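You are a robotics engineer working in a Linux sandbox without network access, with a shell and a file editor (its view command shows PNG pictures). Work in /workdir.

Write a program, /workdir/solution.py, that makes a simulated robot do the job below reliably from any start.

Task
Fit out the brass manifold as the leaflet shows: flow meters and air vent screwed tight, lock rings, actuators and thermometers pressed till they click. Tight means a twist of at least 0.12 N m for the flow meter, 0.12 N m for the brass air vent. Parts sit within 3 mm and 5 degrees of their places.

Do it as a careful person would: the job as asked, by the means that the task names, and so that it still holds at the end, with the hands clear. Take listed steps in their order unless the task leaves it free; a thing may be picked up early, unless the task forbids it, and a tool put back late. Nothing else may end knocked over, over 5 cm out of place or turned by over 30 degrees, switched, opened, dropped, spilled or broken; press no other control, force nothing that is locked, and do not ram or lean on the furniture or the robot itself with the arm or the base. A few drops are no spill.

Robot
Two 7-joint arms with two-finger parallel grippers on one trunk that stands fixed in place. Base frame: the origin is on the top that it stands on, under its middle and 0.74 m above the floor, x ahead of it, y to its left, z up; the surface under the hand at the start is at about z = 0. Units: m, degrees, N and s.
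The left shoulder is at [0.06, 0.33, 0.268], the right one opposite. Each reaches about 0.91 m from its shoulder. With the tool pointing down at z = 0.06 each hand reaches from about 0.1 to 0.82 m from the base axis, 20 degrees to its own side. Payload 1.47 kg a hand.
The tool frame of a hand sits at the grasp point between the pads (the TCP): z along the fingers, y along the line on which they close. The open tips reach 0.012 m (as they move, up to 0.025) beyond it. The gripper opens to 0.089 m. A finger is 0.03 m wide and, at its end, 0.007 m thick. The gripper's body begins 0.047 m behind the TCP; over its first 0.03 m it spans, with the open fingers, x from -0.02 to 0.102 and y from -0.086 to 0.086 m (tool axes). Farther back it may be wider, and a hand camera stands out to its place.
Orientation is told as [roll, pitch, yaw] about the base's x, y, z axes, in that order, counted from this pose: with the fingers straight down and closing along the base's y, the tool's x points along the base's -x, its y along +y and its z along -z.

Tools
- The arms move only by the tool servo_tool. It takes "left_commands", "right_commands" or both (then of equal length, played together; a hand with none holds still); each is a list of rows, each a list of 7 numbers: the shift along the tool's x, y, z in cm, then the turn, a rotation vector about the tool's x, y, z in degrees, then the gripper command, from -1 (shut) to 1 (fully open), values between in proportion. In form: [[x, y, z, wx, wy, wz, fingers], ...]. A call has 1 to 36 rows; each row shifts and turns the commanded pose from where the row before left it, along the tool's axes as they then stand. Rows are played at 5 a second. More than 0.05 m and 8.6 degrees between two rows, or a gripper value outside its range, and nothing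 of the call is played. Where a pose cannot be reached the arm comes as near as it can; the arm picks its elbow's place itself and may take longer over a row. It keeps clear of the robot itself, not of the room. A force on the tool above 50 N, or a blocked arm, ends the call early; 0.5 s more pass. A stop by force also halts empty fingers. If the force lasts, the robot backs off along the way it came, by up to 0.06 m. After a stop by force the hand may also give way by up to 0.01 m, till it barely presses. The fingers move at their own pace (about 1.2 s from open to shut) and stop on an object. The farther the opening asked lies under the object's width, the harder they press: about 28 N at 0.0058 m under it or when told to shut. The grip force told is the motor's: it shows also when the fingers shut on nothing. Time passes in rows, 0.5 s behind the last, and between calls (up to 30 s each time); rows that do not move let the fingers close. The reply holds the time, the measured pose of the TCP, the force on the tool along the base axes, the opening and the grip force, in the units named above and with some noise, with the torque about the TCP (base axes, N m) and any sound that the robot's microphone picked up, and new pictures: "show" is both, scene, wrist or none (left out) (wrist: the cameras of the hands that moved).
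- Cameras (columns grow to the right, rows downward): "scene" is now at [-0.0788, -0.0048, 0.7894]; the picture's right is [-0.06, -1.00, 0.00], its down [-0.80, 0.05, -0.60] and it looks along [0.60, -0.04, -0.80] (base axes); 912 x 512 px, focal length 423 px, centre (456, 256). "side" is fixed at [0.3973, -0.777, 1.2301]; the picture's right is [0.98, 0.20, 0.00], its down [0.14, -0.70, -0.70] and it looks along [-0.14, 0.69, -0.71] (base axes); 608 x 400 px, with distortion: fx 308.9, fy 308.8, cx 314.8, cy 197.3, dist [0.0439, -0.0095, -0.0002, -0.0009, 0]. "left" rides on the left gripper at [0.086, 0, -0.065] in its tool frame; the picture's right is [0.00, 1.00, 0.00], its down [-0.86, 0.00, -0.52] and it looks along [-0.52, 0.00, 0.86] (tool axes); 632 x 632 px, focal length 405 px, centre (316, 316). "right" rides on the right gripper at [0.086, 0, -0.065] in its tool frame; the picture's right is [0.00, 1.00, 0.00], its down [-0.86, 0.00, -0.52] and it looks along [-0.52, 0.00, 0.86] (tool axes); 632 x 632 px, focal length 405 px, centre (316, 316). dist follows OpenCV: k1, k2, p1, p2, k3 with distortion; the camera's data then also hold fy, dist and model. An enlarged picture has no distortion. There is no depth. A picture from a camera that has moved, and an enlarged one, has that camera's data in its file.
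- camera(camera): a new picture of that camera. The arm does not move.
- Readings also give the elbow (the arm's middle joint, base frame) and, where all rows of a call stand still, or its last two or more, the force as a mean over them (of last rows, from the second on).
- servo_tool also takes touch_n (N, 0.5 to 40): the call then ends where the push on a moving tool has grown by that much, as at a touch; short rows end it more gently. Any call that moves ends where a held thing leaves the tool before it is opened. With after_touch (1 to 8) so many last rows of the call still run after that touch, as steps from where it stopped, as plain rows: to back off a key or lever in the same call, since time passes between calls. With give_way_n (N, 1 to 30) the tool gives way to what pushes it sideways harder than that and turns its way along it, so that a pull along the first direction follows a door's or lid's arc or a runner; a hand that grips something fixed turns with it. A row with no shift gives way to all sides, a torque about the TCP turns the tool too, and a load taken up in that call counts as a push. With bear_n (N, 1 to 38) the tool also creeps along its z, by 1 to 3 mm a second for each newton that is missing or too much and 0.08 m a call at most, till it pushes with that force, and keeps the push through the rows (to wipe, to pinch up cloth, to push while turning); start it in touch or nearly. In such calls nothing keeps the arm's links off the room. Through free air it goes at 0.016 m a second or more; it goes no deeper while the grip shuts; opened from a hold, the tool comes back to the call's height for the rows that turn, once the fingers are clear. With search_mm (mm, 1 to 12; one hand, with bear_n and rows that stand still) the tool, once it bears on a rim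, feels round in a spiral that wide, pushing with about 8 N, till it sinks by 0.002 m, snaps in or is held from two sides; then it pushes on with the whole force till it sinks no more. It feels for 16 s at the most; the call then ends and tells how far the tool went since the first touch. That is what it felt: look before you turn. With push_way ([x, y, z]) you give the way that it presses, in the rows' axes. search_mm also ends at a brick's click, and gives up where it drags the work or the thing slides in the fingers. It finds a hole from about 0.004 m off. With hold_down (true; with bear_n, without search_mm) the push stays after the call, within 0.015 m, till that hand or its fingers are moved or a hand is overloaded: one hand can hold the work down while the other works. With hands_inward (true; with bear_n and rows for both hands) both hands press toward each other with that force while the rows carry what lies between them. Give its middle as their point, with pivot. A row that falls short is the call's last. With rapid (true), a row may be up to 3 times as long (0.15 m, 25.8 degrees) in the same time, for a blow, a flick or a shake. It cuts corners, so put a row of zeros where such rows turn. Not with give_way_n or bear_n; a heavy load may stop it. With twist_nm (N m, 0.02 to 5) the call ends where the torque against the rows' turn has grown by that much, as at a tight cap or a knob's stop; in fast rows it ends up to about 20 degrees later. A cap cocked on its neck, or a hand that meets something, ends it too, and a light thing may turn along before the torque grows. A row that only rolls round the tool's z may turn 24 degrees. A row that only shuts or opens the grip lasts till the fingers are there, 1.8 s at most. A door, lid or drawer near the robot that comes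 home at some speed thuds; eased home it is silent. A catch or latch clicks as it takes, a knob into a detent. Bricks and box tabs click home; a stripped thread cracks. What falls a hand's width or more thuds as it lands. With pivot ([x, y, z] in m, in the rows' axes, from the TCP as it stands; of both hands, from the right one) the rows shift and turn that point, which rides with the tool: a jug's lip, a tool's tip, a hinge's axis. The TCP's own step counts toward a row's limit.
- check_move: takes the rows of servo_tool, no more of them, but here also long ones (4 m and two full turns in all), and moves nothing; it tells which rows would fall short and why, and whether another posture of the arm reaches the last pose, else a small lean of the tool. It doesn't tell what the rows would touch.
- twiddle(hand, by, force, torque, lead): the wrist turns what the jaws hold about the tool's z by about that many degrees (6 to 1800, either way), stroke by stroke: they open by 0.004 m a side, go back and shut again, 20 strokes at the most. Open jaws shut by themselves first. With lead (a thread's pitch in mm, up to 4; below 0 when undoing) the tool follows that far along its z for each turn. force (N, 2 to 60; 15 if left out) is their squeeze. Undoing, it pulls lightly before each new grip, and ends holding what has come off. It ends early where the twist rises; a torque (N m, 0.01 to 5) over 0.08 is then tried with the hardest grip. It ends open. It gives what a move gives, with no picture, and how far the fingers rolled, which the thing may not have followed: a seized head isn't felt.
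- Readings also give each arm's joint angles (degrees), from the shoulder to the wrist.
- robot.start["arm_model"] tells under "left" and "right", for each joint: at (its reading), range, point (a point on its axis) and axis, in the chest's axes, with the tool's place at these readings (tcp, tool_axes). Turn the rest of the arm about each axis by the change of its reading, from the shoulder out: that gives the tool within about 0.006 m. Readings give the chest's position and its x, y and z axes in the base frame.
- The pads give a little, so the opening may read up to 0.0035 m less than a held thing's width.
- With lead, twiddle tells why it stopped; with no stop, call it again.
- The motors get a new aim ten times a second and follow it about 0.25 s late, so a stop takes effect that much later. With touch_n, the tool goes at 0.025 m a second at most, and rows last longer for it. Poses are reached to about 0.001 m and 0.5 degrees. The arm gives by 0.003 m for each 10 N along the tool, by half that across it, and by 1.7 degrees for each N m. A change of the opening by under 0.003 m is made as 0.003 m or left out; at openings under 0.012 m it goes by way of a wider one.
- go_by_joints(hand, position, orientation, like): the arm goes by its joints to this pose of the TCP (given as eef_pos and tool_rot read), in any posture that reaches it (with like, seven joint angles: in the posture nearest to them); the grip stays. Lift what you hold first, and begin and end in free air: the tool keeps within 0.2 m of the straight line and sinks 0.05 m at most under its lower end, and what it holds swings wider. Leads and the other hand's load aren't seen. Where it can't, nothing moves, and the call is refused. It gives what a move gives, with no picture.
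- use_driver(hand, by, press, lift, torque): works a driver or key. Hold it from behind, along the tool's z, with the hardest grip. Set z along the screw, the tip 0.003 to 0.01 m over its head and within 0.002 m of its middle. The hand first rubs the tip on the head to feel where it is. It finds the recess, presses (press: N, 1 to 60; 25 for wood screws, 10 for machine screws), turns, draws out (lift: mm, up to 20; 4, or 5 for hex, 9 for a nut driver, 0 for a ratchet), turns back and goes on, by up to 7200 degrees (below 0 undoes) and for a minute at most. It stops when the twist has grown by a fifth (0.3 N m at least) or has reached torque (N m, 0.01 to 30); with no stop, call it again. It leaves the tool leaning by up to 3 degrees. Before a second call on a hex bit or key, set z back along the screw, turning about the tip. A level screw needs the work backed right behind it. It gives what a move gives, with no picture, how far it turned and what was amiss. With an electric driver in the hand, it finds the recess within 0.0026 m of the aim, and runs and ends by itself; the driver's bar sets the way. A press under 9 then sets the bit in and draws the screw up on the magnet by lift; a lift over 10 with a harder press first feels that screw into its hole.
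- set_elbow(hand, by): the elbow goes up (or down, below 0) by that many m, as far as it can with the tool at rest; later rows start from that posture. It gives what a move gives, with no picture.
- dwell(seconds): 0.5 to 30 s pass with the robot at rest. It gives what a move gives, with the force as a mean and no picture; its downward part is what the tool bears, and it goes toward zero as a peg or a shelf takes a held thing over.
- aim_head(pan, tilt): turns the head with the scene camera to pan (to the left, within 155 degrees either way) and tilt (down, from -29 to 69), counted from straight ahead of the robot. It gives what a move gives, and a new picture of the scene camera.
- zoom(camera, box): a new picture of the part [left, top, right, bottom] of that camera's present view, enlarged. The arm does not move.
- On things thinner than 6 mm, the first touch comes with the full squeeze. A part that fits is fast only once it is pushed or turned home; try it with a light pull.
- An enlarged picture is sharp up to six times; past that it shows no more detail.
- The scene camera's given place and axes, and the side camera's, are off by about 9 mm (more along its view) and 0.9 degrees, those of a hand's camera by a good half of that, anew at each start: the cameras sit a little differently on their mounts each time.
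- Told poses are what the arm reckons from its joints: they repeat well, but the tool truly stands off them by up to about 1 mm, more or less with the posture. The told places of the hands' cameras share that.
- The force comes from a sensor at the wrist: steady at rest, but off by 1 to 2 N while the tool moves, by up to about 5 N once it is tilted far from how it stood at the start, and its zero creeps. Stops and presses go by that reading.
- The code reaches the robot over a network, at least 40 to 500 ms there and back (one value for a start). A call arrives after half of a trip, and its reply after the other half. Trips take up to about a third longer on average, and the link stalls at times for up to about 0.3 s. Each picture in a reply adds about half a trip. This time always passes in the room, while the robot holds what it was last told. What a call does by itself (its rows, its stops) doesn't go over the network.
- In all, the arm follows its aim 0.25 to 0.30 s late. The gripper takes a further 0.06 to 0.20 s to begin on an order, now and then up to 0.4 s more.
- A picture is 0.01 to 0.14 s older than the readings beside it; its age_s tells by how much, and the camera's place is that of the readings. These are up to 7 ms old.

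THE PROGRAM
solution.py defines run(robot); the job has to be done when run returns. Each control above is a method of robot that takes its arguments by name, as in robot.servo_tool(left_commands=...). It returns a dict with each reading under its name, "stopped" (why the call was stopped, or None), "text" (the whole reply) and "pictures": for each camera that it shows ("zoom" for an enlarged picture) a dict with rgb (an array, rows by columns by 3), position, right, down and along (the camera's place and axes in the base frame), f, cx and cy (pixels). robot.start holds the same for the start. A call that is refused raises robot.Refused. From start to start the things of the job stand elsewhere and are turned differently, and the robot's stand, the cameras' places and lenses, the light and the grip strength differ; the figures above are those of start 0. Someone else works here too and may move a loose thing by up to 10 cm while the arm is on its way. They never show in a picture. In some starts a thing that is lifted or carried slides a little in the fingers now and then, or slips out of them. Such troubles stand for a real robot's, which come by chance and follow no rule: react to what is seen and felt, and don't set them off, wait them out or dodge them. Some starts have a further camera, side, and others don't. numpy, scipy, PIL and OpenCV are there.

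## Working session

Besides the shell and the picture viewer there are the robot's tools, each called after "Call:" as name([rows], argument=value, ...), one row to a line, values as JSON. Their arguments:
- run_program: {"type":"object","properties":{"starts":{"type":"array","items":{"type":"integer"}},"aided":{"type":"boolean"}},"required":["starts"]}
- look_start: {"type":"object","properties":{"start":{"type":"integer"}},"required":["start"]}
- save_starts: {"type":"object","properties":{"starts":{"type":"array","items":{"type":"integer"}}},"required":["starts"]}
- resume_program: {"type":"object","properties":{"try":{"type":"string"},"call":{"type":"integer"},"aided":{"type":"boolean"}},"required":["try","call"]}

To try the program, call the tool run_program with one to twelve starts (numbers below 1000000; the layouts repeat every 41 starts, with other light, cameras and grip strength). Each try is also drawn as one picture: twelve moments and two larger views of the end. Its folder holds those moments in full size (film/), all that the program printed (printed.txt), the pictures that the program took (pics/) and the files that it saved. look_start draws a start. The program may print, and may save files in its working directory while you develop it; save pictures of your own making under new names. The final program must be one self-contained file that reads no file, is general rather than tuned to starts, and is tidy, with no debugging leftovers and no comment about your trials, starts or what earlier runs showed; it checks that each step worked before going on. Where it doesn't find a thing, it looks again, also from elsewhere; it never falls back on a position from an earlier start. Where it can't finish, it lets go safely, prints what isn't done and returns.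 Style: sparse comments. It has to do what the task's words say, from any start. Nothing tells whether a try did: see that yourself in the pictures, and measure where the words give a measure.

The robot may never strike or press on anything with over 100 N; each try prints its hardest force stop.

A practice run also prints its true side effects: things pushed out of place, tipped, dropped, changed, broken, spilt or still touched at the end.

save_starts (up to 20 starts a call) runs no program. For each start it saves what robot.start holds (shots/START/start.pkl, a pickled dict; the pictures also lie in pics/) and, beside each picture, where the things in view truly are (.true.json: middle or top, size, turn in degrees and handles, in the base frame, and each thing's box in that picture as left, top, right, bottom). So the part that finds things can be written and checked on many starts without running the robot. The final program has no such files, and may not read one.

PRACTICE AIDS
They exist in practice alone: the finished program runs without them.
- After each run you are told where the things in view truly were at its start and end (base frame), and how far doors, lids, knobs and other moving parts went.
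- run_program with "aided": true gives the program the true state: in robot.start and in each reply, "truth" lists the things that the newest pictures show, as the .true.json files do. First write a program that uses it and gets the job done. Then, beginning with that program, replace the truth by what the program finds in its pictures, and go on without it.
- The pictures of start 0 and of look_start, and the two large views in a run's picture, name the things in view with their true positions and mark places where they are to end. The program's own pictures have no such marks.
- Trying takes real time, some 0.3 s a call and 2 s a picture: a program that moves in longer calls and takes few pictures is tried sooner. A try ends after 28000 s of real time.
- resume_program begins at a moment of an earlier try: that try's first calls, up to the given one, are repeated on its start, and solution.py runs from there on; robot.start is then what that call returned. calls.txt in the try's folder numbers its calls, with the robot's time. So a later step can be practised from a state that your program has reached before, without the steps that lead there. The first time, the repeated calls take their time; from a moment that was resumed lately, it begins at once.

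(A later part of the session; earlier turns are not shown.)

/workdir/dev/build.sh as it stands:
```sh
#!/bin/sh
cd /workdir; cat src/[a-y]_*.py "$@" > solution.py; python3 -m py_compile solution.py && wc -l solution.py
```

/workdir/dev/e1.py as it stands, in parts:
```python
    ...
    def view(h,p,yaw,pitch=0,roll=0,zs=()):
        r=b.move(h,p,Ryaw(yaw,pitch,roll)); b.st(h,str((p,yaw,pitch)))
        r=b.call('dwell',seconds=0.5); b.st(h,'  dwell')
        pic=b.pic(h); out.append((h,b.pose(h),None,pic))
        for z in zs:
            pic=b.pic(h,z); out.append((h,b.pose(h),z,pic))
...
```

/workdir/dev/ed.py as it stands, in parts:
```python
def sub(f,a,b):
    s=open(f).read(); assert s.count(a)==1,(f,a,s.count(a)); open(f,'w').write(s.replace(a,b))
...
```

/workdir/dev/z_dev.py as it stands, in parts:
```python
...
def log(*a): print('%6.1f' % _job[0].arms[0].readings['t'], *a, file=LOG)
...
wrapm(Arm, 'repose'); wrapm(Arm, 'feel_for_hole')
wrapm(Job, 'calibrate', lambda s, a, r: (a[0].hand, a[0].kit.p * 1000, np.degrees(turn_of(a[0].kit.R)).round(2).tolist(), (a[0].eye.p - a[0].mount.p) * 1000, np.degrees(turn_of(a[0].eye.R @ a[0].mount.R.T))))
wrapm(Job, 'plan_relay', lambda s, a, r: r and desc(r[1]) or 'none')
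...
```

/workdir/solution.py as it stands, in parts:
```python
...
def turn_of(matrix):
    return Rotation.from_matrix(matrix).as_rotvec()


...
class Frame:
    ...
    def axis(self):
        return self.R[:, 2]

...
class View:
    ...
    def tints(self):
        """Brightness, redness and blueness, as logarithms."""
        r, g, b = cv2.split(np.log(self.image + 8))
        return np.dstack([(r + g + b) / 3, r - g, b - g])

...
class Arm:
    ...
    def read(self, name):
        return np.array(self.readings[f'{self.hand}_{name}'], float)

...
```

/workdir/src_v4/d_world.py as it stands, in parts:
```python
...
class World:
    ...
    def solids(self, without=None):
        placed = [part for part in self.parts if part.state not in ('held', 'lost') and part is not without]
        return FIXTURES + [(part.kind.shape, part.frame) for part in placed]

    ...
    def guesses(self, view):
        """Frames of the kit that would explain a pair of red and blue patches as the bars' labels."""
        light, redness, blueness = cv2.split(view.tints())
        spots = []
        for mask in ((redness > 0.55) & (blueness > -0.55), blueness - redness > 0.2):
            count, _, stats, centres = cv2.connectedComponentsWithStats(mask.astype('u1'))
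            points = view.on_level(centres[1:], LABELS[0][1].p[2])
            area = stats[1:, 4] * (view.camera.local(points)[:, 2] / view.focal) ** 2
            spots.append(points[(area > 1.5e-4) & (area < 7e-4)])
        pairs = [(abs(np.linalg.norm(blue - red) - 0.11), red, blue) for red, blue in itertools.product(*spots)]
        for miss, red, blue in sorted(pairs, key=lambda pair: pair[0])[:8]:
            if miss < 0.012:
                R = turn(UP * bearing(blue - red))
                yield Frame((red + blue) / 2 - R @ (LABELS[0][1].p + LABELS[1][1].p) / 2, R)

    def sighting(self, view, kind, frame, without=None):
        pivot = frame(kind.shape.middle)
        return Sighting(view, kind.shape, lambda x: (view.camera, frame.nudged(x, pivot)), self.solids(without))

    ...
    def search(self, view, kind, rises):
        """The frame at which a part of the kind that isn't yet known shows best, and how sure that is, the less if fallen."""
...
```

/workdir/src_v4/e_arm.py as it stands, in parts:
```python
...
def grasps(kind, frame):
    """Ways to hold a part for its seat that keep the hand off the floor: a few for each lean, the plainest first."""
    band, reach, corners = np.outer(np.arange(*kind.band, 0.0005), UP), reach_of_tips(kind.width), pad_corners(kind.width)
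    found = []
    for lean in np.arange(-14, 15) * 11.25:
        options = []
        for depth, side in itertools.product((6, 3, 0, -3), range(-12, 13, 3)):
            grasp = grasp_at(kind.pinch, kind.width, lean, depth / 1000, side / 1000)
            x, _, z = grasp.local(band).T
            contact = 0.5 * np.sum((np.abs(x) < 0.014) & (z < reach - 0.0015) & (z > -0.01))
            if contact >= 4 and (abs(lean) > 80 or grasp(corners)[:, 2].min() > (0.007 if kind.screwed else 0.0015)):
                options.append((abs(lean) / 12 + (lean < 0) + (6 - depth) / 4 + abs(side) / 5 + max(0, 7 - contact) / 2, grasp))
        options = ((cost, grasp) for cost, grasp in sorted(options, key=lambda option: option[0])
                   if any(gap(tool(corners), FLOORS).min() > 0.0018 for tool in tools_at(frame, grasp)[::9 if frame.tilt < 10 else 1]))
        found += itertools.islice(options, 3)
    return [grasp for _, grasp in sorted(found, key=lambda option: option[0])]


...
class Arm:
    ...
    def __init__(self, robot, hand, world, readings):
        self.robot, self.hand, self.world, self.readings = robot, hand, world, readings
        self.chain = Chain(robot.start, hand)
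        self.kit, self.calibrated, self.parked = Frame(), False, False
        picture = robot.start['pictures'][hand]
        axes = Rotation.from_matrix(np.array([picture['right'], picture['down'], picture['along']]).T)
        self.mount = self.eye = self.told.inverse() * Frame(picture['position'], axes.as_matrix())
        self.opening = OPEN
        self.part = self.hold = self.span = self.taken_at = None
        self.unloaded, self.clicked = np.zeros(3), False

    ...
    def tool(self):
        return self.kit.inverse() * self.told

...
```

```bash
cd /workdir; python3 - <<'E'
import re,glob,numpy as np
for f in sorted(glob.glob('runs/014_start*/log.txt')):
    best=(0,''); side=(0,''); al=(0,'')
    for l in open(f):
        m=re.search(r' F \[([^\]]*)\]',l)
        if m:
            F=np.array(m.group(1).split(),float)
            if np.linalg.norm(F)>best[0]: best=(np.linalg.norm(F),l[:7])
            if np.linalg.norm(F[:2])>side[0]: side=(np.linalg.norm(F[:2]),l[:7])
        m=re.search(r'== align \S+ \[([^\]]*)\]',l)
        if m and float(l[:7])>100:
            a=np.linalg.norm(np.array(m.group(1).split(),float)[:2])
            if a>al[0]: al=(a,l[:7])
    print(f[9:17],'F %.0f %s'%best,'side %.0f %s'%side,'align %.1f %s'%al, [l for l in open(f) if 'SURE' in l][0][7:200].strip()[:0])
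E
awk '$1+0>=223 && $1+0<=325' runs/014_start27/log.txt | cut -c1-130 | grep -v "commanded pose\|^stopped\|^ *$" | grep -v "follow\|search" | head -60
```

```text
start12/ F 29  654.5  side 10  895.2  align 0.8  983.2  
start15/ F 30  926.2  side 8  866.2  align 0.7  714.8  
start16/ F 32  685.4  side 10  881.9  align 0.9 1070.7  
start18/ F 31  960.9  side 10  962.0  align 0.6  830.8  
start19/ F 34  541.3  side 10  899.4  align 0.6 1051.8  
start20/ F 32  538.5  side 10  902.7  align 0.6  743.9  
start21/ F 30  970.5  side 9  971.7  align 1.4 1069.7  
start23/ F 32  654.8  side 9  655.8  align 1.1  969.1  
start25/ F 32 1013.3  side 10 1014.4  align 1.1 1054.1  
start26/ F 29  541.3  side 11  542.4  align 0.9  759.8  
start27/ F 28 1222.5  side 9  590.8  align 2.8  321.0  
start28/ F 30  541.5  side 8  877.9  align 0.5  619.0  
 223.9   r servo 6  p [  29.3 -231.4  188.1] F [ 0.4  0.1 -0.1] M0.00 w0.0 q [ 12  -1   0 125   1  56   0] 
 223.9 SETBACK the flow meter slipped out of the fingers
 224.9   r servo 2  p [  29.3 -231.6  198.8] F [ 0.4 -0.1  0.1] M-0.01 w0.0 q [ 12  -2   0 124   1  58   0] 
 225.8   r servo 1  p [  29.5 -231.5  199. ] F [ 0.3 -0.   0.1] M0.00 w0.0 q [ 12  -2   0 124   1  58   0] 
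 225.8 == fit flow meter [-55.    0.   97.5] t0
 228.2   r servo 1  p [  29.5 -231.6  198.8] F [ 0.5 -0.1  0.1] M0.00 w88.8 q [ 12  -2   0 124   1  58   0] 
 229.6   r servo 4  p [ -37.3 -246.5  203.1] F [ 0.2 -0.1  0. ] M0.00 w88.8 q [ 12 -32   0 160   1  26  -1] 
 230.4   r servo 1  p [ -36.9 -246.4  203. ] F [ 0.2 -0.   0.1] M-0.01 w88.8 q [ 12 -31   0 160   1  27  -1] 
 230.4 VIEW 19 ['fit', 'find', 'view_of']
 230.4 == in_seat 0.2s False sure 0.00 flow meter [  29.1 -231.3  144.4] t0 None
 230.4 == pick flow meter [-187.  -244.7   12.9] t82 left [-15.5   0.   36.2] t135  [-155.9 -231.8   33.3] t143 lean -45 w26 open 
 262.5   r servo 7  p [ -51.2 -379.1  379.9] F [0.8 0.5 0.2] M0.00 w88.8 q [  1 -21  -7 113  -2  89   2] 
 264.1   l servo 1  p [-50.9 379.7 381.1] F [-0.3  0.1 -0. ] M-0.01 w39.6 q [-27 -23  14 113   6  88  -6] 
 271.9   l servo 36  p [-150.  -200.   212.4] F [-0.1 -0.4 -0.3] M-0.02 w39.6 q [ 24  34  36  86  17  72 -99] 
 272.9   l servo 2  p [-155.9 -232.2  203.5] F [ 0.3 -0.5 -0.3] M-0.04 w39.6 q [  29   42   37   75   13   75 -103] 
 273.8   l servo 1  p [-156.1 -231.9  203.2] F [ 0.1 -0.6 -0.4] M-0.05 w39.6 q [  29   42   37   76   13   75 -103] 
 273.8 VIEW 20 ['g', 'pick', 'aim_at']
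 280.1   l servo 27 {'touch_n': 6} p [-156.1 -231.8   68.2] F [ 0.3 -0.5 -0.4] M-0.04 w39.6 q [  30   52   35   82   10   61 -109]
 280.9   l servo 1  p [-156.  -231.9   68.5] F [ 0.2 -0.6 -0.1] M-0.04 w39.6 q [  30   52   35   82   10   61 -109] 
 280.9 VIEW 21 ['g', 'pick', 'aim_at']
 283.3   l servo 8 {'touch_n': 6} p [-155.  -232.9   34.4] F [ 1.5 -1.   2.3] M-0.05 w39.6 q [  30   56   34   81   10   59 -110] 
 284.1   l servo 1  p [-154.7 -232.6   33.9] F [ 1.5 -0.9  2.2] M-0.05 w39.6 q [  30   56   34   81   10   59 -110] 
 284.1 VIEW 22 ['g', 'pick', 'aim_at']
 285.1   l servo 1 {'touch_n': 10} p [-155.3 -231.5   33.1] F [ 1.5 -1.1  1.9] M-0.05 w39.6 q [  30   56   34   81   10   59 -110]
 285.9   l servo 1 {'touch_n': 10} p [-155.2 -232.3   32.7] F [ 1.3 -0.2  1.7] M-0.07 w39.6 q [  30   56   34   82   10   58 -110]
 286.8   l servo 1 {'touch_n': 10} p [-156.4 -231.9   32.8] F [ 0.6 -0.6 -0. ] M-0.07 w39.6 q [  30   55   34   82   10   58 -110]
 288.2   l servo 1  p [-156.3 -232.1   32.5] F [ 0.1 -0.6 -0.2] M-0.05 w25.6 q [  30   56   34   82   10   58 -110] 
 289.2   l servo 2  p [-156.1 -232.4   47.1] F [ 0.  -0.5 -0.7] M-0.05 w25.6 q [  30   54   34   82   10   60 -109] 
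 291.2   l servo 7  p [-157.5 -231.3  205.8] F [-0.1 -0.5 -1. ] M-0.05 w25.6 q [  28   42   39   76   12   75 -102] 
 291.2 == insert [-55.    0.   97.5] t0
 295.2   l servo 16  p [-62.6 -13.  215.7] F [-0.8  0.9  0. ] M-0.11 w25.6 q [ 47  17  18 105 -45  85 -50] 
 296.0   l servo 1  p [-62.2 -12.9 215.4] F [-0.8  0.7 -0.4] M-0.08 w25.6 q [ 47  17  18 105 -45  85 -50] 
 296.0 VIEW 23 ['insert', 'bring', 'look_at_manifold']
 296.0 == align 0.1s [-2.  -1.3  0.7] [ 0.  0. -0.]
 296.0 == hold foot [-1.3 -0.9  0.3] turn [-0.1 -1.1  0.1]
 300.1   l servo 16 {'touch_n': 6} p [-64.4 -12.6 139.6] F [-0.8  0.6 -0.3] M-0.06 w25.6 q [ 47  22  17 110 -48  77 -43] 
 300.9   l servo 1 {'touch_n': 10} p [-65.8 -11.4 140.5] F [-0.8  0.6 -0.3] M-0.07 w25.6 q [ 47  22  17 110 -47  77 -44] 
 301.7   l servo 1 {'touch_n': 10} p [-64.4 -12.6 140.2] F [-0.7  0.8 -0.4] M-0.07 w25.6 q [ 47  22  17 110 -48  77 -43] 
 302.6   l servo 1 {'touch_n': 10} p [-64.3 -11.2 140. ] F [-0.7  0.7 -0.3] M-0.08 w25.6 q [ 46  22  17 110 -47  77 -44] 
 304.5   l servo 6 {'touch_n': 4} p [-64.9 -12.4 130.7] F [ 0.3 -1.6 -4.1] M-0.13 w25.6 q [ 47  23  17 110 -48  76 -42] 
 304.5 == screw flow meter [-186.5 -244.7   12.7] t82 [-55.    0.   97.5] t0
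 305.7   l servo 1  p [-64.9 -12.2 132.7] F [-0.8  0.7  0. ] M-0.08 w35.5 q [ 47  22  17 110 -48  76 -42] 
 305.7 == approach flow meter [-55.   -0.8  95.9] t0 [-55.    0.   97.5] t0  
 306.8   l servo 2  p [-65.  -11.1 147.4] F [-0.9  0.7  0. ] M-0.10 w35.5 q [ 46  21  17 110 -47  77 -44] 
 308.0   l servo 3  p [-64.7 -12.3 217.5] F [-0.7  0.8 -0.1] M-0.08 w35.5 q [ 46  15  18 106 -44  84 -50] 
 313.8   l servo 26  p [-52.  377.6 383. ] F [-0.5 -0.1 -0. ] M0.00 w35.5 q [ 11 -22 -14 112  -5  89   5] 
 315.4   r servo 1  p [ -51.2 -378.9  380.2] F [0.3 0.1 0.2] M0.00 w37.2 q [  1 -21  -6 113  -2  89   2] 
 319.4   r servo 13  p [-54.6  -0.  204.6] F [ 0.5 -0.   0.3] M0.01 w37.2 q [ 24   4  19 116  -2  60  -6] 
 321.0   r servo 1  p [-54.5  -0.  204.7] F [ 0.5 -0.   0.4] M0.01 w37.2 q [ 24   4  19 116  -2  60  -6] 
 321.0 VIEW 24 ['g', 'approach', 'look_at_manifold']
 321.0 == align 0.1s [-2.5 -1.3 -0. ] [-0. -0. -0.]
 321.0 == in_seat 0.1s True sure 1.16 flow meter [-54.9   0.1  95.5] t0 None
 324.8   r servo 14 {'touch_n': 6} p [-53.9   0.3 139.1] F [0.4 0.1 0.3] M0.01 w37.2 q [ 25  10  19 120  -4  50  -4] 
```

```bash
cd /workdir; for f in runs/0{08,09,10,11,14}_start*/log.txt; do grep -B3 -A12 "SETBACK.*slipped" $f 2>/dev/null | grep -E "servo|slipped|search|>>" | grep -B2 -A8 "slipped" | grep -E -m5 "left the tool|w0.0|slipped|search" | cut -c1-135 | sed "s#^#${f:5:12} #"; done | head -50
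```

```text
011_start31/  800.8      >> heard thud stopped in row 6 (right hand): the held thing left the tool; the commanded pose is now the measured one
011_start31/  800.8   r servo 9  p [  -4.9 -151.1  203.8] F [ 0.2 -0.   0.1] M0.01 w0.0 q [15 34  2 74 -2 72 -1] 
011_start31/  800.8 SETBACK the lock ring slipped out of the fingers
011_start31/  805.5 == search 0.0s lock ring fallen=False sure 0.00 None None
011_start31/  805.5 == search 0.0s lock ring fallen=True sure 0.00 None None
014_start16/  925.2      >> heard snap stopped in row 5 (left hand): the held thing left the tool; the commanded pose is now the measured one
014_start16/  925.2 SETBACK the actuator slipped out of the fingers
014_start16/  926.3   l servo 2  p [-84.  264.2 197.5] F [ 0.1 -0.1 -0.6] M0.02 w0.0 q [  3  -6   6 128   1  57  -3] 
014_start16/  927.1   l servo 1  p [-83.9 264.1 199.9] F [ 0.2 -0.1 -0.4] M0.02 w0.0 q [  3  -6   6 128   1  58  -3] 
014_start16/  931.3 == search 1.8s actuator rises=[90] sure 1.17 [-80.2 258.1  11.9] t0 None
014_start26/  576.6      >> heard thud stopped in row 1 (right hand): the held thing left the tool; the commanded pose is now the measured one
014_start26/  576.6   r servo 18  p [  78.1 -301.7  202.8] F [ 0.1 -0.1 -0.3] M0.01 w0.0 q [  2  14   1 104   0  62   2] 
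014_start26/  576.6 SETBACK the lock ring slipped out of the fingers
014_start26/  581.4 == search 0.1s lock ring rises=[90] sure 1.01 [  79.9 -305.2   12. ] t0 None
014_start27/  223.9      >> heard thud stopped in row 5 (right hand): the held thing left the tool; the commanded pose is now the measured one
014_start27/  223.9   r servo 6  p [  29.3 -231.4  188.1] F [ 0.4  0.1 -0.1] M0.00 w0.0 q [ 12  -1   0 125   1  56   0] 
014_start27/  223.9 SETBACK the flow meter slipped out of the fingers
014_start27/  224.9   r servo 2  p [  29.3 -231.6  198.8] F [ 0.4 -0.1  0.1] M-0.01 w0.0 q [ 12  -2   0 124   1  58   0] 
014_start27/  225.8   r servo 1  p [  29.5 -231.5  199. ] F [ 0.3 -0.   0.1] M0.00 w0.0 q [ 12  -2   0 124   1  58   0] 
```

```bash
cd /workdir; dev/build.sh; python3 - <<'E'
import ast,re,collections
s=open('solution.py').read(); t=ast.parse(s)
defs=[n.name for n in ast.walk(t) if isinstance(n,(ast.FunctionDef,ast.ClassDef))]
for n in t.body:
    if isinstance(n,ast.Assign):
        defs+=[x.id for tg in n.targets for x in ast.walk(tg) if isinstance(x,ast.Name)]
attrs={n.attr for n in ast.walk(t) if isinstance(n,ast.Attribute) and isinstance(n.ctx,ast.Store)}
loads={n.attr for n in ast.walk(t) if isinstance(n,ast.Attribute) and isinstance(n.ctx,ast.Load)}|{n.id for n in ast.walk(t) if isinstance(n,ast.Name) and isinstance(n.ctx,ast.Load)}
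print('unused',[d for d in set(defs)|attrs if d not in loads and not d.startswith('__')])
for f in ast.walk(t):
    if isinstance(f,ast.FunctionDef):
        used={n.id for n in ast.walk(f) if isinstance(n,ast.Name) and isinstance(n.ctx,ast.Load)}
        st={n.id for n in ast.walk(f) if isinstance(n,ast.Name) and isinstance(n.ctx,ast.Store)}|{a.arg for a in f.args.args}
        u=st-used-{'_','self'}
        if u: print(f.name,u)
print(max(map(len,s.splitlines())), sum(len(l)>130 for l in s.splitlines()))
print(re.findall(r'.*(?:truth|open\(|pickle|trial|start \d).*',s))
E
grep -n "#" solution.py | grep -v "# ---"
```

```text
1491 solution.py
unused ['mount']
outline {'eye'}
patches {'eye'}
guesses {'count', 'light'}
135 5
[]
239:        self.clarity = clarity  # the score of a good match in a picture
241:        self.entry, self.rest, self.home = np.array(seat) / 1000  # the foot meets the seat, rests in it, is fast
243:        self.crown = crown and np.array(crown) / 1000  # opening and height at which finger tips press it down
245:        self.lies = lies  # rises of its axis, in degrees, at which it stays put on a floor
533:        self.state = 'loose'  # or held, lost, seated, fast
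```

```bash
cd /workdir; cat > /tmp/e.py <<'E'
exec(open('/workdir/dev/ed.py').read())
A,J,W='src/e_arm.py','src/f_job.py','src/d_world.py'
sub(A,"self.mount = self.eye = ","self.eye = ")
sub(W,"light, redness, blueness = cv2.split(view.tints())","_, redness, blueness = cv2.split(view.tints())")
sub(W,"count, _, stats, centres =","_, _, stats, centres =")
sub('dev/z_dev.py',", (a[0].eye.p - a[0].mount.p) * 1000, np.degrees(turn_of(a[0].eye.R @ a[0].mount.R.T))))","))")
E
python3 /tmp/e.py; dev/build.sh; awk 'length>130 {print FILENAME": "FNR": "$0}' src/*.py; sed -n 1,12p solution.py; tail -25 solution.py
```

```text
1491 solution.py
src/d_world.py: 35:         return max(frame.p[2] + max(0, frame.axis[2] * shape.height) for shape, frame in self.solids() if isinstance(shape, Lathe))
src/d_world.py: 170:         frames = [sighting.place(x)[1] for x, score, sighting in sorted(tries, key=lambda t: -t[1]) if score and sighting.share > 0.5]
src/e_arm.py: 66:                    if any(gap(tool(corners), FLOORS).min() > 0.0018 for tool in tools_at(frame, grasp)[::9 if frame.tilt < 10 else 1]))
src/e_arm.py: 344:         self.call('go_by_joints', hand=self.hand, position=told.p.tolist(), orientation=angles.tolist(), like=np.degrees(q).tolist())
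src/f_job.py: 290:         in_line = arm and arm.tool.tilt > 178 and np.linalg.norm(arm.hold.p[:2]) < 0.002 and abs(arm.hold.p[2] - plain.p[2]) < 0.004
"""Fits out the brass manifold: flow meters, lock rings, air vent, actuators and thermometers."""
import collections
import contextlib
import functools
import itertools

import cv2
import numpy as np
from scipy.spatial.transform import Rotation

HANDS = ('left', 'right')
UP = np.array([0.0, 0.0, 1.0])
                goes -= 6 if isinstance(setback, DeadEnd) else 1
            for arm in self.arms:
                with contextlib.suppress(Setback):
                    arm.rise()
        return False

    def run(self):
        undone = list(LEAFLET)
        try:
            going = self.persist(self.prepare, goes=3)
            while going and undone:
                kind, x, y = undone[0]
                going = self.persist(self.fit, kind, at(x, y, 1000 * kind.rest))
                undone = undone[going:]
        finally:
            for action in [self.set_down] + [arm.park for arm in self.arms]:
                self.persist(action, goes=3)
            for kind, x, y in undone:
                print(f"Not done: the {kind.name} on the {'FLOW' if x == FLOW else 'RETURN'} bar, {y} mm from the middle loop.")
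        if not undone:
            print('The manifold is fitted out.')


def run(robot):
    Job(robot).run()
```

```bash
cd /workdir; cat > /tmp/e.py <<'E'
exec(open('/workdir/dev/ed.py').read())
A,J,W='src/e_arm.py','src/f_job.py','src/d_world.py'
sub(W,"""        return max(frame.p[2] + max(0, frame.axis[2] * shape.height) for shape, frame in self.solids() if isinstance(shape, Lathe))
""","""        return max(frame.p[2] + max(0, frame.axis[2] * shape.height)
                   for shape, frame in self.solids() if isinstance(shape, Lathe))
""")
sub(W,"""        frames = [sighting.place(x)[1] for x, score, sighting in sorted(tries, key=lambda t: -t[1]) if score and sighting.share > 0.5]
""","""        tries.sort(key=lambda attempt: -attempt[1])
        frames = [sighting.place(x)[1] for x, score, sighting in tries if score and sighting.share > 0.5]
""")
sub(A,"""    found = []
    for lean in np.arange(-14, 15)""","""    found, stride = [], 9 if frame.tilt < 10 else 1
    for lean in np.arange(-14, 15)""")
sub(A,"[::9 if frame.tilt < 10 else 1]))","[::stride]))")
sub(A,"""orientation=angles.tolist(), like=np.degrees(q).tolist())""","""orientation=angles.tolist(),
                  like=np.degrees(q).tolist())""")
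sub(J,"""        in_line = arm and arm.tool.tilt > 178 and np.linalg.norm(arm.hold.p[:2]) < 0.002 and abs(arm.hold.p[2] - plain.p[2]) < 0.004
""","""        in_line = (arm and arm.tool.tilt > 178 and np.linalg.norm(arm.hold.p[:2]) < 0.002
                   and abs(arm.hold.p[2] - plain.p[2]) < 0.004)
""")
sub(J,"""                undone = undone[going:]
""","""                if going:
                    undone.pop(0)
""")
E
python3 /tmp/e.py; dev/build.sh; cp solution.py dev/final_candidate1.py; md5sum solution.py; OMP_NUM_THREADS=1 timeout 300 python3 dev/p1.py 2>&1 | tail -6 | cut -c1-200
```

```text
1496 solution.py
014ffae94c20a367c8b412de9e857042  solution.py
   air vent left lean 0 depth 6 side -0 0.014 swing 5 -0 0.3s ['left']
   actuator left lean 11 depth 6 side 0 0.014 swing -117 3 2.2s (0, 'left')
   actuator left lean 0 depth 6 side -0 0.014 swing 5 -21 0.3s (0, 'left')
   actuator left lean 0 depth 6 side -0 0.014 swing -1 -26 0.3s (0, 'left')
   red thermometer left lean 0 depth 6 side -0 0.014 swing 5 -3 0.3s (0, 'left')
   blue thermometer left lean 0 depth 6 side -0 0.014 swing 6 -3 0.3s (0, 'left')
```

Call:
run_program(starts=[29,30,33,34,37,38,39,40,58,72,73,76])

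```text
start 29: the program ran to its end; ended at 1237 s after 502 calls; force stops 0; side effects: none; picture: runs/015_start29/film.png
truly, at the start (base frame, m): red lock ring middle [0.65, -0.305, 0.019], turned 90.0 degrees; flow meter middle [0.66, -0.23, 0.05], turned 90.0 degrees; flow meter middle [0.6, -0.23, 0.05], turned 90.0 degrees; white actuator middle [0.495, 0.225, 0.039], turned 90.0 degrees; red lock ring middle [0.585, -0.305, 0.019], turned 90.0 degrees; red lock ring middle [0.52, -0.305, 0.019], turned 90.0 degrees; brass air vent middle [0.48, -0.23, 0.047], turned 90.0 degrees; flow meter middle [0.54, -0.23, 0.05], turned 90.0 degrees; white actuator middle [0.655, 0.225, 0.039], turned 90.0 degrees; red thermometer middle [0.64, 0.315, 0.036], turned 90.0 degrees; white actuator middle [0.575, 0.225, 0.039], turned 90.0 degrees; blue thermometer middle [0.56, 0.315, 0.036], turned 90.0 degrees; manifold leaflet middle [0.255, 0.051, 0.133], turned 104.0 degrees; brass manifold middle [0.57, -0.003, 0.061], turned 90.0 degrees; manifold kit board middle [0.57, 0.0, 0.019], turned 90.0 degrees
truly, at the end (base frame, m): red lock ring middle [0.515, -0.05, 0.124], turned 122.0 degrees; flow meter middle [0.515, -0.05, 0.125], turned 125.0 degrees; flow meter middle [0.515, 0.0, 0.125], turned 116.0 degrees; white actuator middle [0.625, -0.05, 0.122], turned 71.0 degrees; red lock ring middle [0.515, 0.0, 0.124], turned 126.0 degrees; red lock ring middle [0.515, 0.05, 0.124], turned 131.0 degrees; brass air vent middle [0.515, 0.116, 0.122], turned 121.0 degrees; flow meter middle [0.515, 0.05, 0.125], turned 106.0 degrees; white actuator middle [0.625, 0.05, 0.122], turned -130.0 degrees; red thermometer middle [0.515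, -0.116, 0.107], turned 43.0 degrees; white actuator middle [0.625, 0.0, 0.122], turned 34.0 degrees; blue thermometer middle [0.625, -0.116, 0.107], turned 42.0 degrees
Setback: the actuator slipped out of the fingers.
Setback: the actuator had to be laid anew.
Setback: the actuator is no longer where it was.
The manifold is fitted out.

start 30: the program ran to its end; ended at 1069 s after 429 calls; force stops 0; side effects: none; picture: runs/015_start30/film.png
truly, at the start (base frame, m): red lock ring middle [0.65, -0.305, 0.019], turned 90.0 degrees; flow meter middle [0.66, -0.23, 0.05], turned 90.0 degrees; flow meter middle [0.6, -0.23, 0.05], turned 90.0 degrees; white actuator middle [0.495, 0.225, 0.039], turned 90.0 degrees; red lock ring middle [0.585, -0.305, 0.019], turned 90.0 degrees; red lock ring middle [0.52, -0.305, 0.019], turned 90.0 degrees; brass air vent middle [0.48, -0.23, 0.047], turned 90.0 degrees; flow meter middle [0.54, -0.23, 0.05], turned 90.0 degrees; white actuator middle [0.655, 0.225, 0.039], turned 90.0 degrees; red thermometer middle [0.64, 0.315, 0.036], turned 90.0 degrees; white actuator middle [0.575, 0.225, 0.039], turned 90.0 degrees; blue thermometer middle [0.56, 0.315, 0.036], turned 90.0 degrees; manifold leaflet middle [0.27, 0.022, 0.133], turned 99.0 degrees; brass manifold middle [0.57, -0.003, 0.061], turned 90.0 degrees; manifold kit board middle [0.57, 0.0, 0.019], turned 90.0 degrees
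truly, at the end (base frame, m): red lock ring middle [0.515, -0.051, 0.124], turned 126.0 degrees; flow meter middle [0.515, -0.051, 0.125], turned 125.0 degrees; flow meter middle [0.515, -0.001, 0.125], turned 121.0 degrees; white actuator middle [0.625, -0.05, 0.122], turned 78.0 degrees; red lock ring middle [0.515, -0.001, 0.124], turned 130.0 degrees; red lock ring middle [0.514, 0.049, 0.124], turned 117.0 degrees; brass air vent middle [0.514, 0.115, 0.122], turned 122.0 degrees; flow meter middle [0.514, 0.049, 0.125], turned 127.0 degrees; white actuator middle [0.624, 0.05, 0.122], turned 33.0 degrees; red thermometer middle [0.515, -0.117, 0.107], turned 45.0 degrees; white actuator middle [0.625, 0.0, 0.122], turned 36.0 degrees; blue thermometer middle [0.625, -0.116, 0.107], turned 45.0 degrees
The manifold is fitted out.

start 33: the program ran to its end; ended at 1068 s after 433 calls; force stops 0; side effects: none; picture: runs/015_start33/film.png
truly, at the start (base frame, m): red lock ring middle [0.55, -0.305, 0.019], turned 90.0 degrees; flow meter middle [0.56, -0.23, 0.05], turned 90.0 degrees; flow meter middle [0.5, -0.23, 0.05], turned 90.0 degrees; white actuator middle [0.395, 0.225, 0.039], turned 90.0 degrees; red lock ring middle [0.485, -0.305, 0.019], turned 90.0 degrees; red lock ring middle [0.42, -0.305, 0.019], turned 90.0 degrees; brass air vent middle [0.38, -0.23, 0.047], turned 90.0 degrees; flow meter middle [0.44, -0.23, 0.05], turned 90.0 degrees; white actuator middle [0.555, 0.225, 0.039], turned 90.0 degrees; red thermometer middle [0.54, 0.315, 0.036], turned 90.0 degrees; white actuator middle [0.475, 0.225, 0.039], turned 90.0 degrees; blue thermometer middle [0.46, 0.315, 0.036], turned 90.0 degrees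; brass manifold middle [0.47, -0.004, 0.061], turned 90.0 degrees; manifold leaflet middle [0.178, 0.024, 0.133], turned 88.0 degrees; manifold kit board middle [0.47, 0.0, 0.019], turned 90.0 degrees
truly, at the end (base frame, m): red lock ring middle [0.415, -0.051, 0.124], turned 141.0 degrees; flow meter middle [0.415, -0.051, 0.125], turned 116.0 degrees; flow meter middle [0.415, -0.001, 0.125], turned 116.0 degrees; white actuator middle [0.525, -0.05, 0.122], turned 70.0 degrees; red lock ring middle [0.415, -0.001, 0.124], turned 124.0 degrees; red lock ring middle [0.415, 0.049, 0.124], turned 138.0 degrees; brass air vent middle [0.414, 0.115, 0.122], turned 123.0 degrees; flow meter middle [0.415, 0.049, 0.125], turned 118.0 degrees; white actuator middle [0.525, 0.05, 0.122], turned 29.0 degrees; red thermometer middle [0.415, -0.117, 0.107], turned 45.0 degrees; white actuator middle [0.525, 0.0, 0.122], turned 32.0 degrees; blue thermometer middle [0.525, -0.116, 0.107], turned 55.0 degrees
The manifold is fitted out.

start 34: the program ran to its end; ended at 1065 s after 448 calls; force stops 0; side effects: none; picture: runs/015_start34/film.png
truly, at the start (base frame, m): red lock ring middle [0.65, -0.305, 0.019], turned 90.0 degrees; flow meter middle [0.66, -0.23, 0.05], turned 90.0 degrees; flow meter middle [0.6, -0.23, 0.05], turned 90.0 degrees; white actuator middle [0.495, 0.225, 0.039], turned 90.0 degrees; red lock ring middle [0.585, -0.305, 0.019], turned 90.0 degrees; red lock ring middle [0.52, -0.305, 0.019], turned 90.0 degrees; brass air vent middle [0.48, -0.23, 0.047], turned 90.0 degrees; flow meter middle [0.54, -0.23, 0.05], turned 90.0 degrees; white actuator middle [0.655, 0.225, 0.039], turned 90.0 degrees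; red thermometer middle [0.64, 0.315, 0.036], turned 90.0 degrees; white actuator middle [0.575, 0.225, 0.039], turned 90.0 degrees; blue thermometer middle [0.56, 0.315, 0.036], turned 90.0 degrees; manifold leaflet middle [0.243, 0.011, 0.133], turned 102.0 degrees; brass manifold middle [0.57, -0.003, 0.061], turned 90.0 degrees; manifold kit board middle [0.57, 0.0, 0.019], turned 90.0 degrees
truly, at the end (base frame, m): red lock ring middle [0.515, -0.05, 0.124], turned 132.0 degrees; flow meter middle [0.515, -0.05, 0.125], turned 116.0 degrees; flow meter middle [0.515, 0.0, 0.125], turned 121.0 degrees; white actuator middle [0.625, -0.05, 0.122], turned 69.0 degrees; red lock ring middle [0.515, 0.0, 0.124], turned 129.0 degrees; red lock ring middle [0.515, 0.05, 0.124], turned 118.0 degrees; brass air vent middle [0.515, 0.116, 0.122], turned 119.0 degrees; flow meter middle [0.515, 0.05, 0.125], turned 98.0 degrees; white actuator middle [0.625, 0.05, 0.122], turned 31.0 degrees; red thermometer middle [0.515, -0.116, 0.107], turned 48.0 degrees; white actuator middle [0.625, 0.0, 0.122], turned 32.0 degrees; blue thermometer middle [0.625, -0.116, 0.107], turned 52.0 degrees
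The manifold is fitted out.

start 37: the program ran to its end; ended at 1141 s after 438 calls; force stops 0; side effects: none; picture: runs/015_start37/film.png
truly, at the start (base frame, m): red lock ring middle [0.65, -0.305, 0.019], turned 90.0 degrees; flow meter middle [0.66, -0.23, 0.05], turned 90.0 degrees; flow meter middle [0.6, -0.23, 0.05], turned 90.0 degrees; white actuator middle [0.495, 0.225, 0.039], turned 90.0 degrees; red lock ring middle [0.585, -0.305, 0.019], turned 90.0 degrees; red lock ring middle [0.52, -0.305, 0.019], turned 90.0 degrees; brass air vent middle [0.48, -0.23, 0.047], turned 90.0 degrees; flow meter middle [0.54, -0.23, 0.05], turned 90.0 degrees; white actuator middle [0.655, 0.225, 0.039], turned 90.0 degrees; red thermometer middle [0.64, 0.315, 0.036], turned 90.0 degrees; white actuator middle [0.575, 0.225, 0.039], turned 90.0 degrees; blue thermometer middle [0.56, 0.315, 0.036], turned 90.0 degrees; manifold leaflet middle [0.275, 0.121, 0.133], turned 98.0 degrees; brass manifold middle [0.57, -0.003, 0.061], turned 90.0 degrees; manifold kit board middle [0.57, 0.0, 0.019], turned 90.0 degrees
truly, at the end (base frame, m): red lock ring middle [0.515, -0.05, 0.124], turned 129.0 degrees; flow meter middle [0.515, -0.05, 0.125], turned 126.0 degrees; flow meter middle [0.515, 0.0, 0.125], turned 109.0 degrees; white actuator middle [0.625, -0.05, 0.122], turned 77.0 degrees; red lock ring middle [0.515, 0.0, 0.124], turned 117.0 degrees; red lock ring middle [0.515, 0.05, 0.124], turned 119.0 degrees; brass air vent middle [0.515, 0.116, 0.122], turned 115.0 degrees; flow meter middle [0.515, 0.05, 0.125], turned 125.0 degrees; white actuator middle [0.625, 0.05, 0.122], turned 28.0 degrees; red thermometer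 middle [0.515, -0.116, 0.107], turned 51.0 degrees; white actuator middle [0.625, 0.0, 0.122], turned 29.0 degrees; blue thermometer middle [0.625, -0.116, 0.107], turned 46.0 degrees; manifold leaflet middle [0.275, 0.121, 0.133], turned 98.0 degrees
The manifold is fitted out.

start 38: the program ran to its end; ended at 1097 s after 429 calls; force stops 0; side effects: none; picture: runs/015_start38/film.png
truly, at the start (base frame, m): red lock ring middle [0.6, -0.305, 0.019], turned 90.0 degrees; flow meter middle [0.61, -0.23, 0.05], turned 90.0 degrees; flow meter middle [0.55, -0.23, 0.05], turned 90.0 degrees; white actuator middle [0.445, 0.225, 0.039], turned 90.0 degrees; red lock ring middle [0.535, -0.305, 0.019], turned 90.0 degrees; red lock ring middle [0.47, -0.305, 0.019], turned 90.0 degrees; brass air vent middle [0.43, -0.23, 0.047], turned 90.0 degrees; flow meter middle [0.49, -0.23, 0.05], turned 90.0 degrees; white actuator middle [0.605, 0.225, 0.039], turned 90.0 degrees; red thermometer middle [0.59, 0.315, 0.036], turned 90.0 degrees; white actuator middle [0.525, 0.225, 0.039], turned 90.0 degrees; blue thermometer middle [0.51, 0.315, 0.036], turned 90.0 degrees; brass manifold middle [0.52, -0.004, 0.061], turned 90.0 degrees; manifold leaflet middle [0.208, 0.071, 0.133], turned 87.0 degrees; manifold kit board middle [0.52, 0.0, 0.019], turned 90.0 degrees
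truly, at the end (base frame, m): red lock ring middle [0.465, -0.05, 0.124], turned 126.0 degrees; flow meter middle [0.465, -0.05, 0.125], turned 123.0 degrees; flow meter middle [0.465, 0.0, 0.125], turned 119.0 degrees; white actuator middle [0.575, -0.05, 0.122], turned 60.0 degrees; red lock ring middle [0.465, 0.0, 0.124], turned 146.0 degrees; red lock ring middle [0.465, 0.05, 0.124], turned 118.0 degrees; brass air vent middle [0.465, 0.116, 0.122], turned 122.0 degrees; flow meter middle [0.465, 0.05, 0.125], turned 103.0 degrees; white actuator middle [0.575, 0.05, 0.122], turned 34.0 degrees; red thermometer middle [0.465, -0.116, 0.107], turned 45.0 degrees; white actuator middle [0.575, 0.0, 0.122], turned 32.0 degrees; blue thermometer middle [0.575, -0.116, 0.107], turned 45.0 degrees
The manifold is fitted out.

start 39: the program ran to its end; ended at 1118 s after 471 calls; force stops 0; side effects: none; picture: runs/015_start39/film.png
truly, at the start (base frame, m): red lock ring middle [0.65, -0.305, 0.019], turned 90.0 degrees; flow meter middle [0.66, -0.23, 0.05], turned 90.0 degrees; flow meter middle [0.6, -0.23, 0.05], turned 90.0 degrees; white actuator middle [0.495, 0.225, 0.039], turned 90.0 degrees; red lock ring middle [0.585, -0.305, 0.019], turned 90.0 degrees; red lock ring middle [0.52, -0.305, 0.019], turned 90.0 degrees; brass air vent middle [0.48, -0.23, 0.047], turned 90.0 degrees; flow meter middle [0.54, -0.23, 0.05], turned 90.0 degrees; white actuator middle [0.655, 0.225, 0.039], turned 90.0 degrees; red thermometer middle [0.64, 0.315, 0.036], turned 90.0 degrees; white actuator middle [0.575, 0.225, 0.039], turned 90.0 degrees; blue thermometer middle [0.56, 0.315, 0.036], turned 90.0 degrees; manifold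 leaflet middle [0.243, 0.019, 0.133], turned 79.0 degrees; brass manifold middle [0.57, -0.003, 0.061], turned 90.0 degrees; manifold kit board middle [0.57, 0.0, 0.019], turned 90.0 degrees
truly, at the end (base frame, m): red lock ring middle [0.515, -0.05, 0.124], turned 133.0 degrees; flow meter middle [0.515, -0.05, 0.125], turned 128.0 degrees; flow meter middle [0.515, 0.0, 0.125], turned 120.0 degrees; white actuator middle [0.625, -0.05, 0.122], turned 75.0 degrees; red lock ring middle [0.515, 0.0, 0.124], turned 125.0 degrees; red lock ring middle [0.515, 0.05, 0.124], turned 124.0 degrees; brass air vent middle [0.515, 0.116, 0.122], turned 121.0 degrees; flow meter middle [0.515, 0.05, 0.125], turned 102.0 degrees; white actuator middle [0.625, 0.05, 0.122], turned 30.0 degrees; red thermometer middle [0.515, -0.116, 0.107], turned 48.0 degrees; white actuator middle [0.625, 0.0, 0.122], turned 27.0 degrees; blue thermometer middle [0.625, -0.116, 0.107], turned 44.0 degrees
The manifold is fitted out.

start 40: the program ran to its end; ended at 1111 s after 448 calls; force stops 0; side effects: none; picture: runs/015_start40/film.png
truly, at the start (base frame, m): red lock ring middle [0.65, -0.305, 0.019], turned 90.0 degrees; flow meter middle [0.66, -0.23, 0.05], turned 90.0 degrees; flow meter middle [0.6, -0.23, 0.05], turned 90.0 degrees; white actuator middle [0.495, 0.225, 0.039], turned 90.0 degrees; red lock ring middle [0.585, -0.305, 0.019], turned 90.0 degrees; red lock ring middle [0.52, -0.305, 0.019], turned 90.0 degrees; brass air vent middle [0.48, -0.23, 0.047], turned 90.0 degrees; flow meter middle [0.54, -0.23, 0.05], turned 90.0 degrees; white actuator middle [0.655, 0.225, 0.039], turned 90.0 degrees; red thermometer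 middle [0.64, 0.315, 0.036], turned 90.0 degrees; white actuator middle [0.575, 0.225, 0.039], turned 90.0 degrees; blue thermometer middle [0.56, 0.315, 0.036], turned 90.0 degrees; manifold leaflet middle [0.252, -0.043, 0.133], turned 79.0 degrees; brass manifold middle [0.57, -0.003, 0.061], turned 90.0 degrees; manifold kit board middle [0.57, 0.0, 0.019], turned 90.0 degrees
truly, at the end (base frame, m): red lock ring middle [0.515, -0.05, 0.124], turned 129.0 degrees; flow meter middle [0.515, -0.05, 0.125], turned 126.0 degrees; flow meter middle [0.515, 0.0, 0.125], turned 119.0 degrees; white actuator middle [0.625, -0.05, 0.122], turned 71.0 degrees; red lock ring middle [0.515, 0.0, 0.124], turned 124.0 degrees; red lock ring middle [0.515, 0.05, 0.124], turned 117.0 degrees; brass air vent middle [0.515, 0.116, 0.122], turned 116.0 degrees; flow meter middle [0.515, 0.05, 0.125], turned 130.0 degrees; white actuator middle [0.625, 0.05, 0.122], turned 32.0 degrees; red thermometer middle [0.515, -0.116, 0.107], turned 54.0 degrees; white actuator middle [0.625, 0.0, 0.122], turned 28.0 degrees; blue thermometer middle [0.625, -0.116, 0.107], turned 51.0 degrees
The manifold is fitted out.

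start 58: the program ran to its end; ended at 1520 s after 561 calls; force stops 0; side effects: none; picture: runs/015_start58/film.png
truly, at the start (base frame, m): red lock ring middle [0.75, -0.305, 0.019], turned 90.0 degrees; flow meter middle [0.76, -0.23, 0.05], turned 90.0 degrees; flow meter middle [0.7, -0.23, 0.05], turned 90.0 degrees; white actuator middle [0.595, 0.225, 0.039], turned 90.0 degrees; red lock ring middle [0.685, -0.305, 0.019], turned 90.0 degrees; red lock ring middle [0.62, -0.305, 0.019], turned 90.0 degrees; brass air vent middle [0.58, -0.23, 0.047], turned 90.0 degrees; flow meter middle [0.64, -0.23, 0.05], turned 90.0 degrees; white actuator middle [0.755, 0.225, 0.039], turned 90.0 degrees; red thermometer middle [0.74, 0.315, 0.036], turned 90.0 degrees; white actuator middle [0.675, 0.225, 0.039], turned 90.0 degrees; blue thermometer middle [0.66, 0.315, 0.036], turned 90.0 degrees
truly, at the end (base frame, m): red lock ring middle [0.616, -0.051, 0.124], turned 117.0 degrees; flow meter middle [0.616, -0.051, 0.125], turned 115.0 degrees; flow meter middle [0.615, -0.001, 0.125], turned 117.0 degrees; white actuator middle [0.726, -0.05, 0.122], turned 86.0 degrees; red lock ring middle [0.615, -0.001, 0.124], turned 126.0 degrees; red lock ring middle [0.615, 0.049, 0.124], turned 119.0 degrees; brass air vent middle [0.615, 0.115, 0.122], turned 123.0 degrees; flow meter middle [0.615, 0.049, 0.125], turned 92.0 degrees; white actuator middle [0.725, 0.05, 0.122], turned 29.0 degrees; red thermometer middle [0.616, -0.117, 0.107], turned 53.0 degrees; white actuator middle [0.725, 0.0, 0.122], turned 33.0 degrees; blue thermometer middle [0.726, -0.096, 0.114], turned -3.0 degrees; manifold leaflet middle [0.387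, -0.06, 0.133], turned 96.0 degrees
Setback: the blue thermometer is not in its seat.
Setback: no blue thermometer is to be found that a hand can take.
Setback: no blue thermometer is to be found that a hand can take.
Not done: the blue thermometer on the RETURN bar, -116 mm from the middle loop.

start 72: the simulator could not run this start; take another

start 73: the program ran to its end; ended at 1103 s after 441 calls; force stops 0; side effects: none; picture: runs/015_start73/film.png
truly, at the start (base frame, m): red lock ring middle [0.746, 0.103, 0.019], turned 135.0 degrees; flow meter middle [0.7, 0.163, 0.05], turned 135.0 degrees; flow meter middle [0.658, 0.12, 0.05], turned 135.0 degrees; white actuator middle [0.262, 0.368, 0.039], turned 135.0 degrees; red lock ring middle [0.7, 0.057, 0.019], turned 135.0 degrees; red lock ring middle [0.654, 0.011, 0.019], turned 135.0 degrees; brass air vent middle [0.573, 0.035, 0.047], turned 135.0 degrees; flow meter middle [0.615, 0.078, 0.05], turned 135.0 degrees; white actuator middle [0.375, 0.481, 0.039], turned 135.0 degrees; red thermometer middle [0.301, 0.534, 0.036], turned 135.0 degrees; white actuator middle [0.318, 0.424, 0.039], turned 135.0 degrees; blue thermometer middle [0.244, 0.477, 0.036], turned 135.0 degrees; manifold leaflet middle [0.307, -0.019, 0.133], turned 121.0 degrees; brass manifold middle [0.476, 0.259, 0.061], turned 135.0 degrees; manifold kit board middle [0.474, 0.262, 0.019], turned 135.0 degrees
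truly, at the end (base frame, m): red lock ring middle [0.47, 0.187, 0.124], turned 140.0 degrees; flow meter middle [0.47, 0.187, 0.125], turned 136.0 degrees; flow meter middle [0.435, 0.223, 0.125], turned 135.0 degrees; white actuator middle [0.548, 0.265, 0.122], turned -122.0 degrees; red lock ring middle [0.435, 0.223, 0.124], turned 147.0 degrees; red lock ring middle [0.4, 0.258, 0.124], turned 150.0 degrees; brass air vent middle [0.353, 0.305, 0.122], turned 169.0 degrees; flow meter middle [0.4, 0.258, 0.125], turned 131.0 degrees; white actuator middle [0.478, 0.336, 0.122], turned 84.0 degrees; red thermometer middle [0.517, 0.141, 0.107], turned 60.0 degrees; white actuator middle [0.513, 0.301, 0.122], turned 86.0 degrees; blue thermometer middle [0.595, 0.219, 0.107], turned 80.0 degrees; brass manifold middle [0.476, 0.259, 0.061], turned 135.0 degrees; manifold kit board middle [0.474, 0.262, 0.019], turned 135.0 degrees
The manifold is fitted out.

start 76: the program ran to its end; ended at 1203 s after 493 calls; force stops 0; side effects: none; picture: runs/015_start76/film.png
truly, at the start (base frame, m): red lock ring middle [0.746, 0.103, 0.019], turned 135.0 degrees; flow meter middle [0.7, 0.163, 0.05], turned 135.0 degrees; flow meter middle [0.658, 0.12, 0.05], turned 135.0 degrees; white actuator middle [0.262, 0.368, 0.039], turned 135.0 degrees; red lock ring middle [0.7, 0.057, 0.019], turned 135.0 degrees; red lock ring middle [0.654, 0.011, 0.019], turned 135.0 degrees; brass air vent middle [0.573, 0.035, 0.047], turned 135.0 degrees; flow meter middle [0.615, 0.078, 0.05], turned 135.0 degrees; white actuator middle [0.375, 0.481, 0.039], turned 135.0 degrees; red thermometer middle [0.301, 0.534, 0.036], turned 135.0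 degrees; white actuator middle [0.318, 0.424, 0.039], turned 135.0 degrees; blue thermometer middle [0.244, 0.477, 0.036], turned 135.0 degrees; brass manifold middle [0.476, 0.259, 0.061], turned 135.0 degrees
truly, at the end (base frame, m): red lock ring middle [0.469, 0.188, 0.124], turned 135.0 degrees; flow meter middle [0.469, 0.188, 0.125], turned 139.0 degrees; flow meter middle [0.434, 0.223, 0.125], turned 135.0 degrees; white actuator middle [0.547, 0.265, 0.122], turned -13.0 degrees; red lock ring middle [0.434, 0.223, 0.124], turned 148.0 degrees; red lock ring middle [0.398, 0.258, 0.124], turned 150.0 degrees; brass air vent middle [0.352, 0.305, 0.122], turned 170.0 degrees; flow meter middle [0.398, 0.258, 0.125], turned 131.0 degrees; white actuator middle [0.476, 0.336, 0.122], turned 90.0 degrees; red thermometer middle [0.516, 0.141, 0.107], turned 67.0 degrees; white actuator middle [0.512, 0.301, 0.122], turned 86.0 degrees; blue thermometer middle [0.594, 0.219, 0.107], turned 76.0 degrees; brass manifold middle [0.475, 0.259, 0.061], turned 135.0 degrees; manifold kit board middle [0.474, 0.262, 0.019], turned 135.0 degrees
Setback: the actuator is no longer where it was.
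The manifold is fitted out.
```

```bash
cd /workdir; ls runs/015_start58 runs/015_start58/film; ls runs/015_start58/pics | tail -45 | tr '\n' ' '; echo; wc -l runs/015_start58/calls.txt; sed -n '455,500p' runs/015_start58/calls.txt | cut -c1-200
```

```text
runs/015_start58:
calls.txt
film
film.png
pics
printed.txt
solution.py

runs/015_start58/film:
00_0s.png
01_26s.png
02_75s.png
03_103s.png
04_130s.png
05_249s.png
06_474s.png
07_589s.png
08_727s.png
09_942s.png
10_1298s.png
11_1520s.png
551_right.png 553_right.json 553_right.png 556_left.json 556_left.png 559_right.json 559_right.png 561_right.json 561_right.png 564_right.json 564_right.png 567_left.json 567_left.png 570_right.json 570_right.png 572_right.json 572_right.png 574_right.json 574_right.png 577_left.json 577_left.png 580_right.json 580_right.png 582_right.json 582_right.png 584_right.json 584_right.png 587_left.json 587_left.png 591_right.json 591_right.png 593_right.json 593_right.png 595_right.json 595_right.png 598_left.json 598_left.png 601_right.json 601_right.png 603_right.json 603_right.png 605_right.json 605_right.png 608_left.json 608_left.png 
561 runs/015_start58/calls.txt
455 1195.3 s servo_tool
456 1196.9 s servo_tool
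457 1198.5 s servo_tool
458 1200.0 s servo_tool
459 1202.0 s servo_tool
460 1203.5 s servo_tool
461 1204.9 s servo_tool
462 1206.4 s servo_tool
463 1207.7 s servo_tool
464 1209.0 s servo_tool
465 1210.3 s servo_tool
466 1211.6 s servo_tool
467 1212.9 s servo_tool
468 1214.2 s servo_tool
469 1215.5 s servo_tool
470 1216.9 s servo_tool
471 1217.9 s servo_tool
472 1221.2 s servo_tool
473 1223.1 s servo_tool
474 1224.2 s servo_tool
475 1228.9 s servo_tool
476 1230.0 s servo_tool
477 1238.7 s servo_tool
478 1239.8 s servo_tool
479 1244.8 s servo_tool
480 1245.9 s servo_tool
481 1252.3 s servo_tool
482 1254.0 s servo_tool
483 1257.5 s servo_tool
484 1258.6 s servo_tool
485 1263.4 s servo_tool
486 1265.9 s servo_tool
487 1267.0 s servo_tool
488 1270.1 s servo_tool
489 1272.8 s servo_tool
490 1273.9 s servo_tool
491 1277.0 s servo_tool
492 1281.2 s servo_tool
493 1283.0 s servo_tool
494 1286.5 s servo_tool
495 1287.7 s servo_tool
496 1291.9 s servo_tool
497 1293.0 s servo_tool
498 1298.2 s servo_tool
499 1301.2 s servo_tool
500 1302.4 s servo_tool
```

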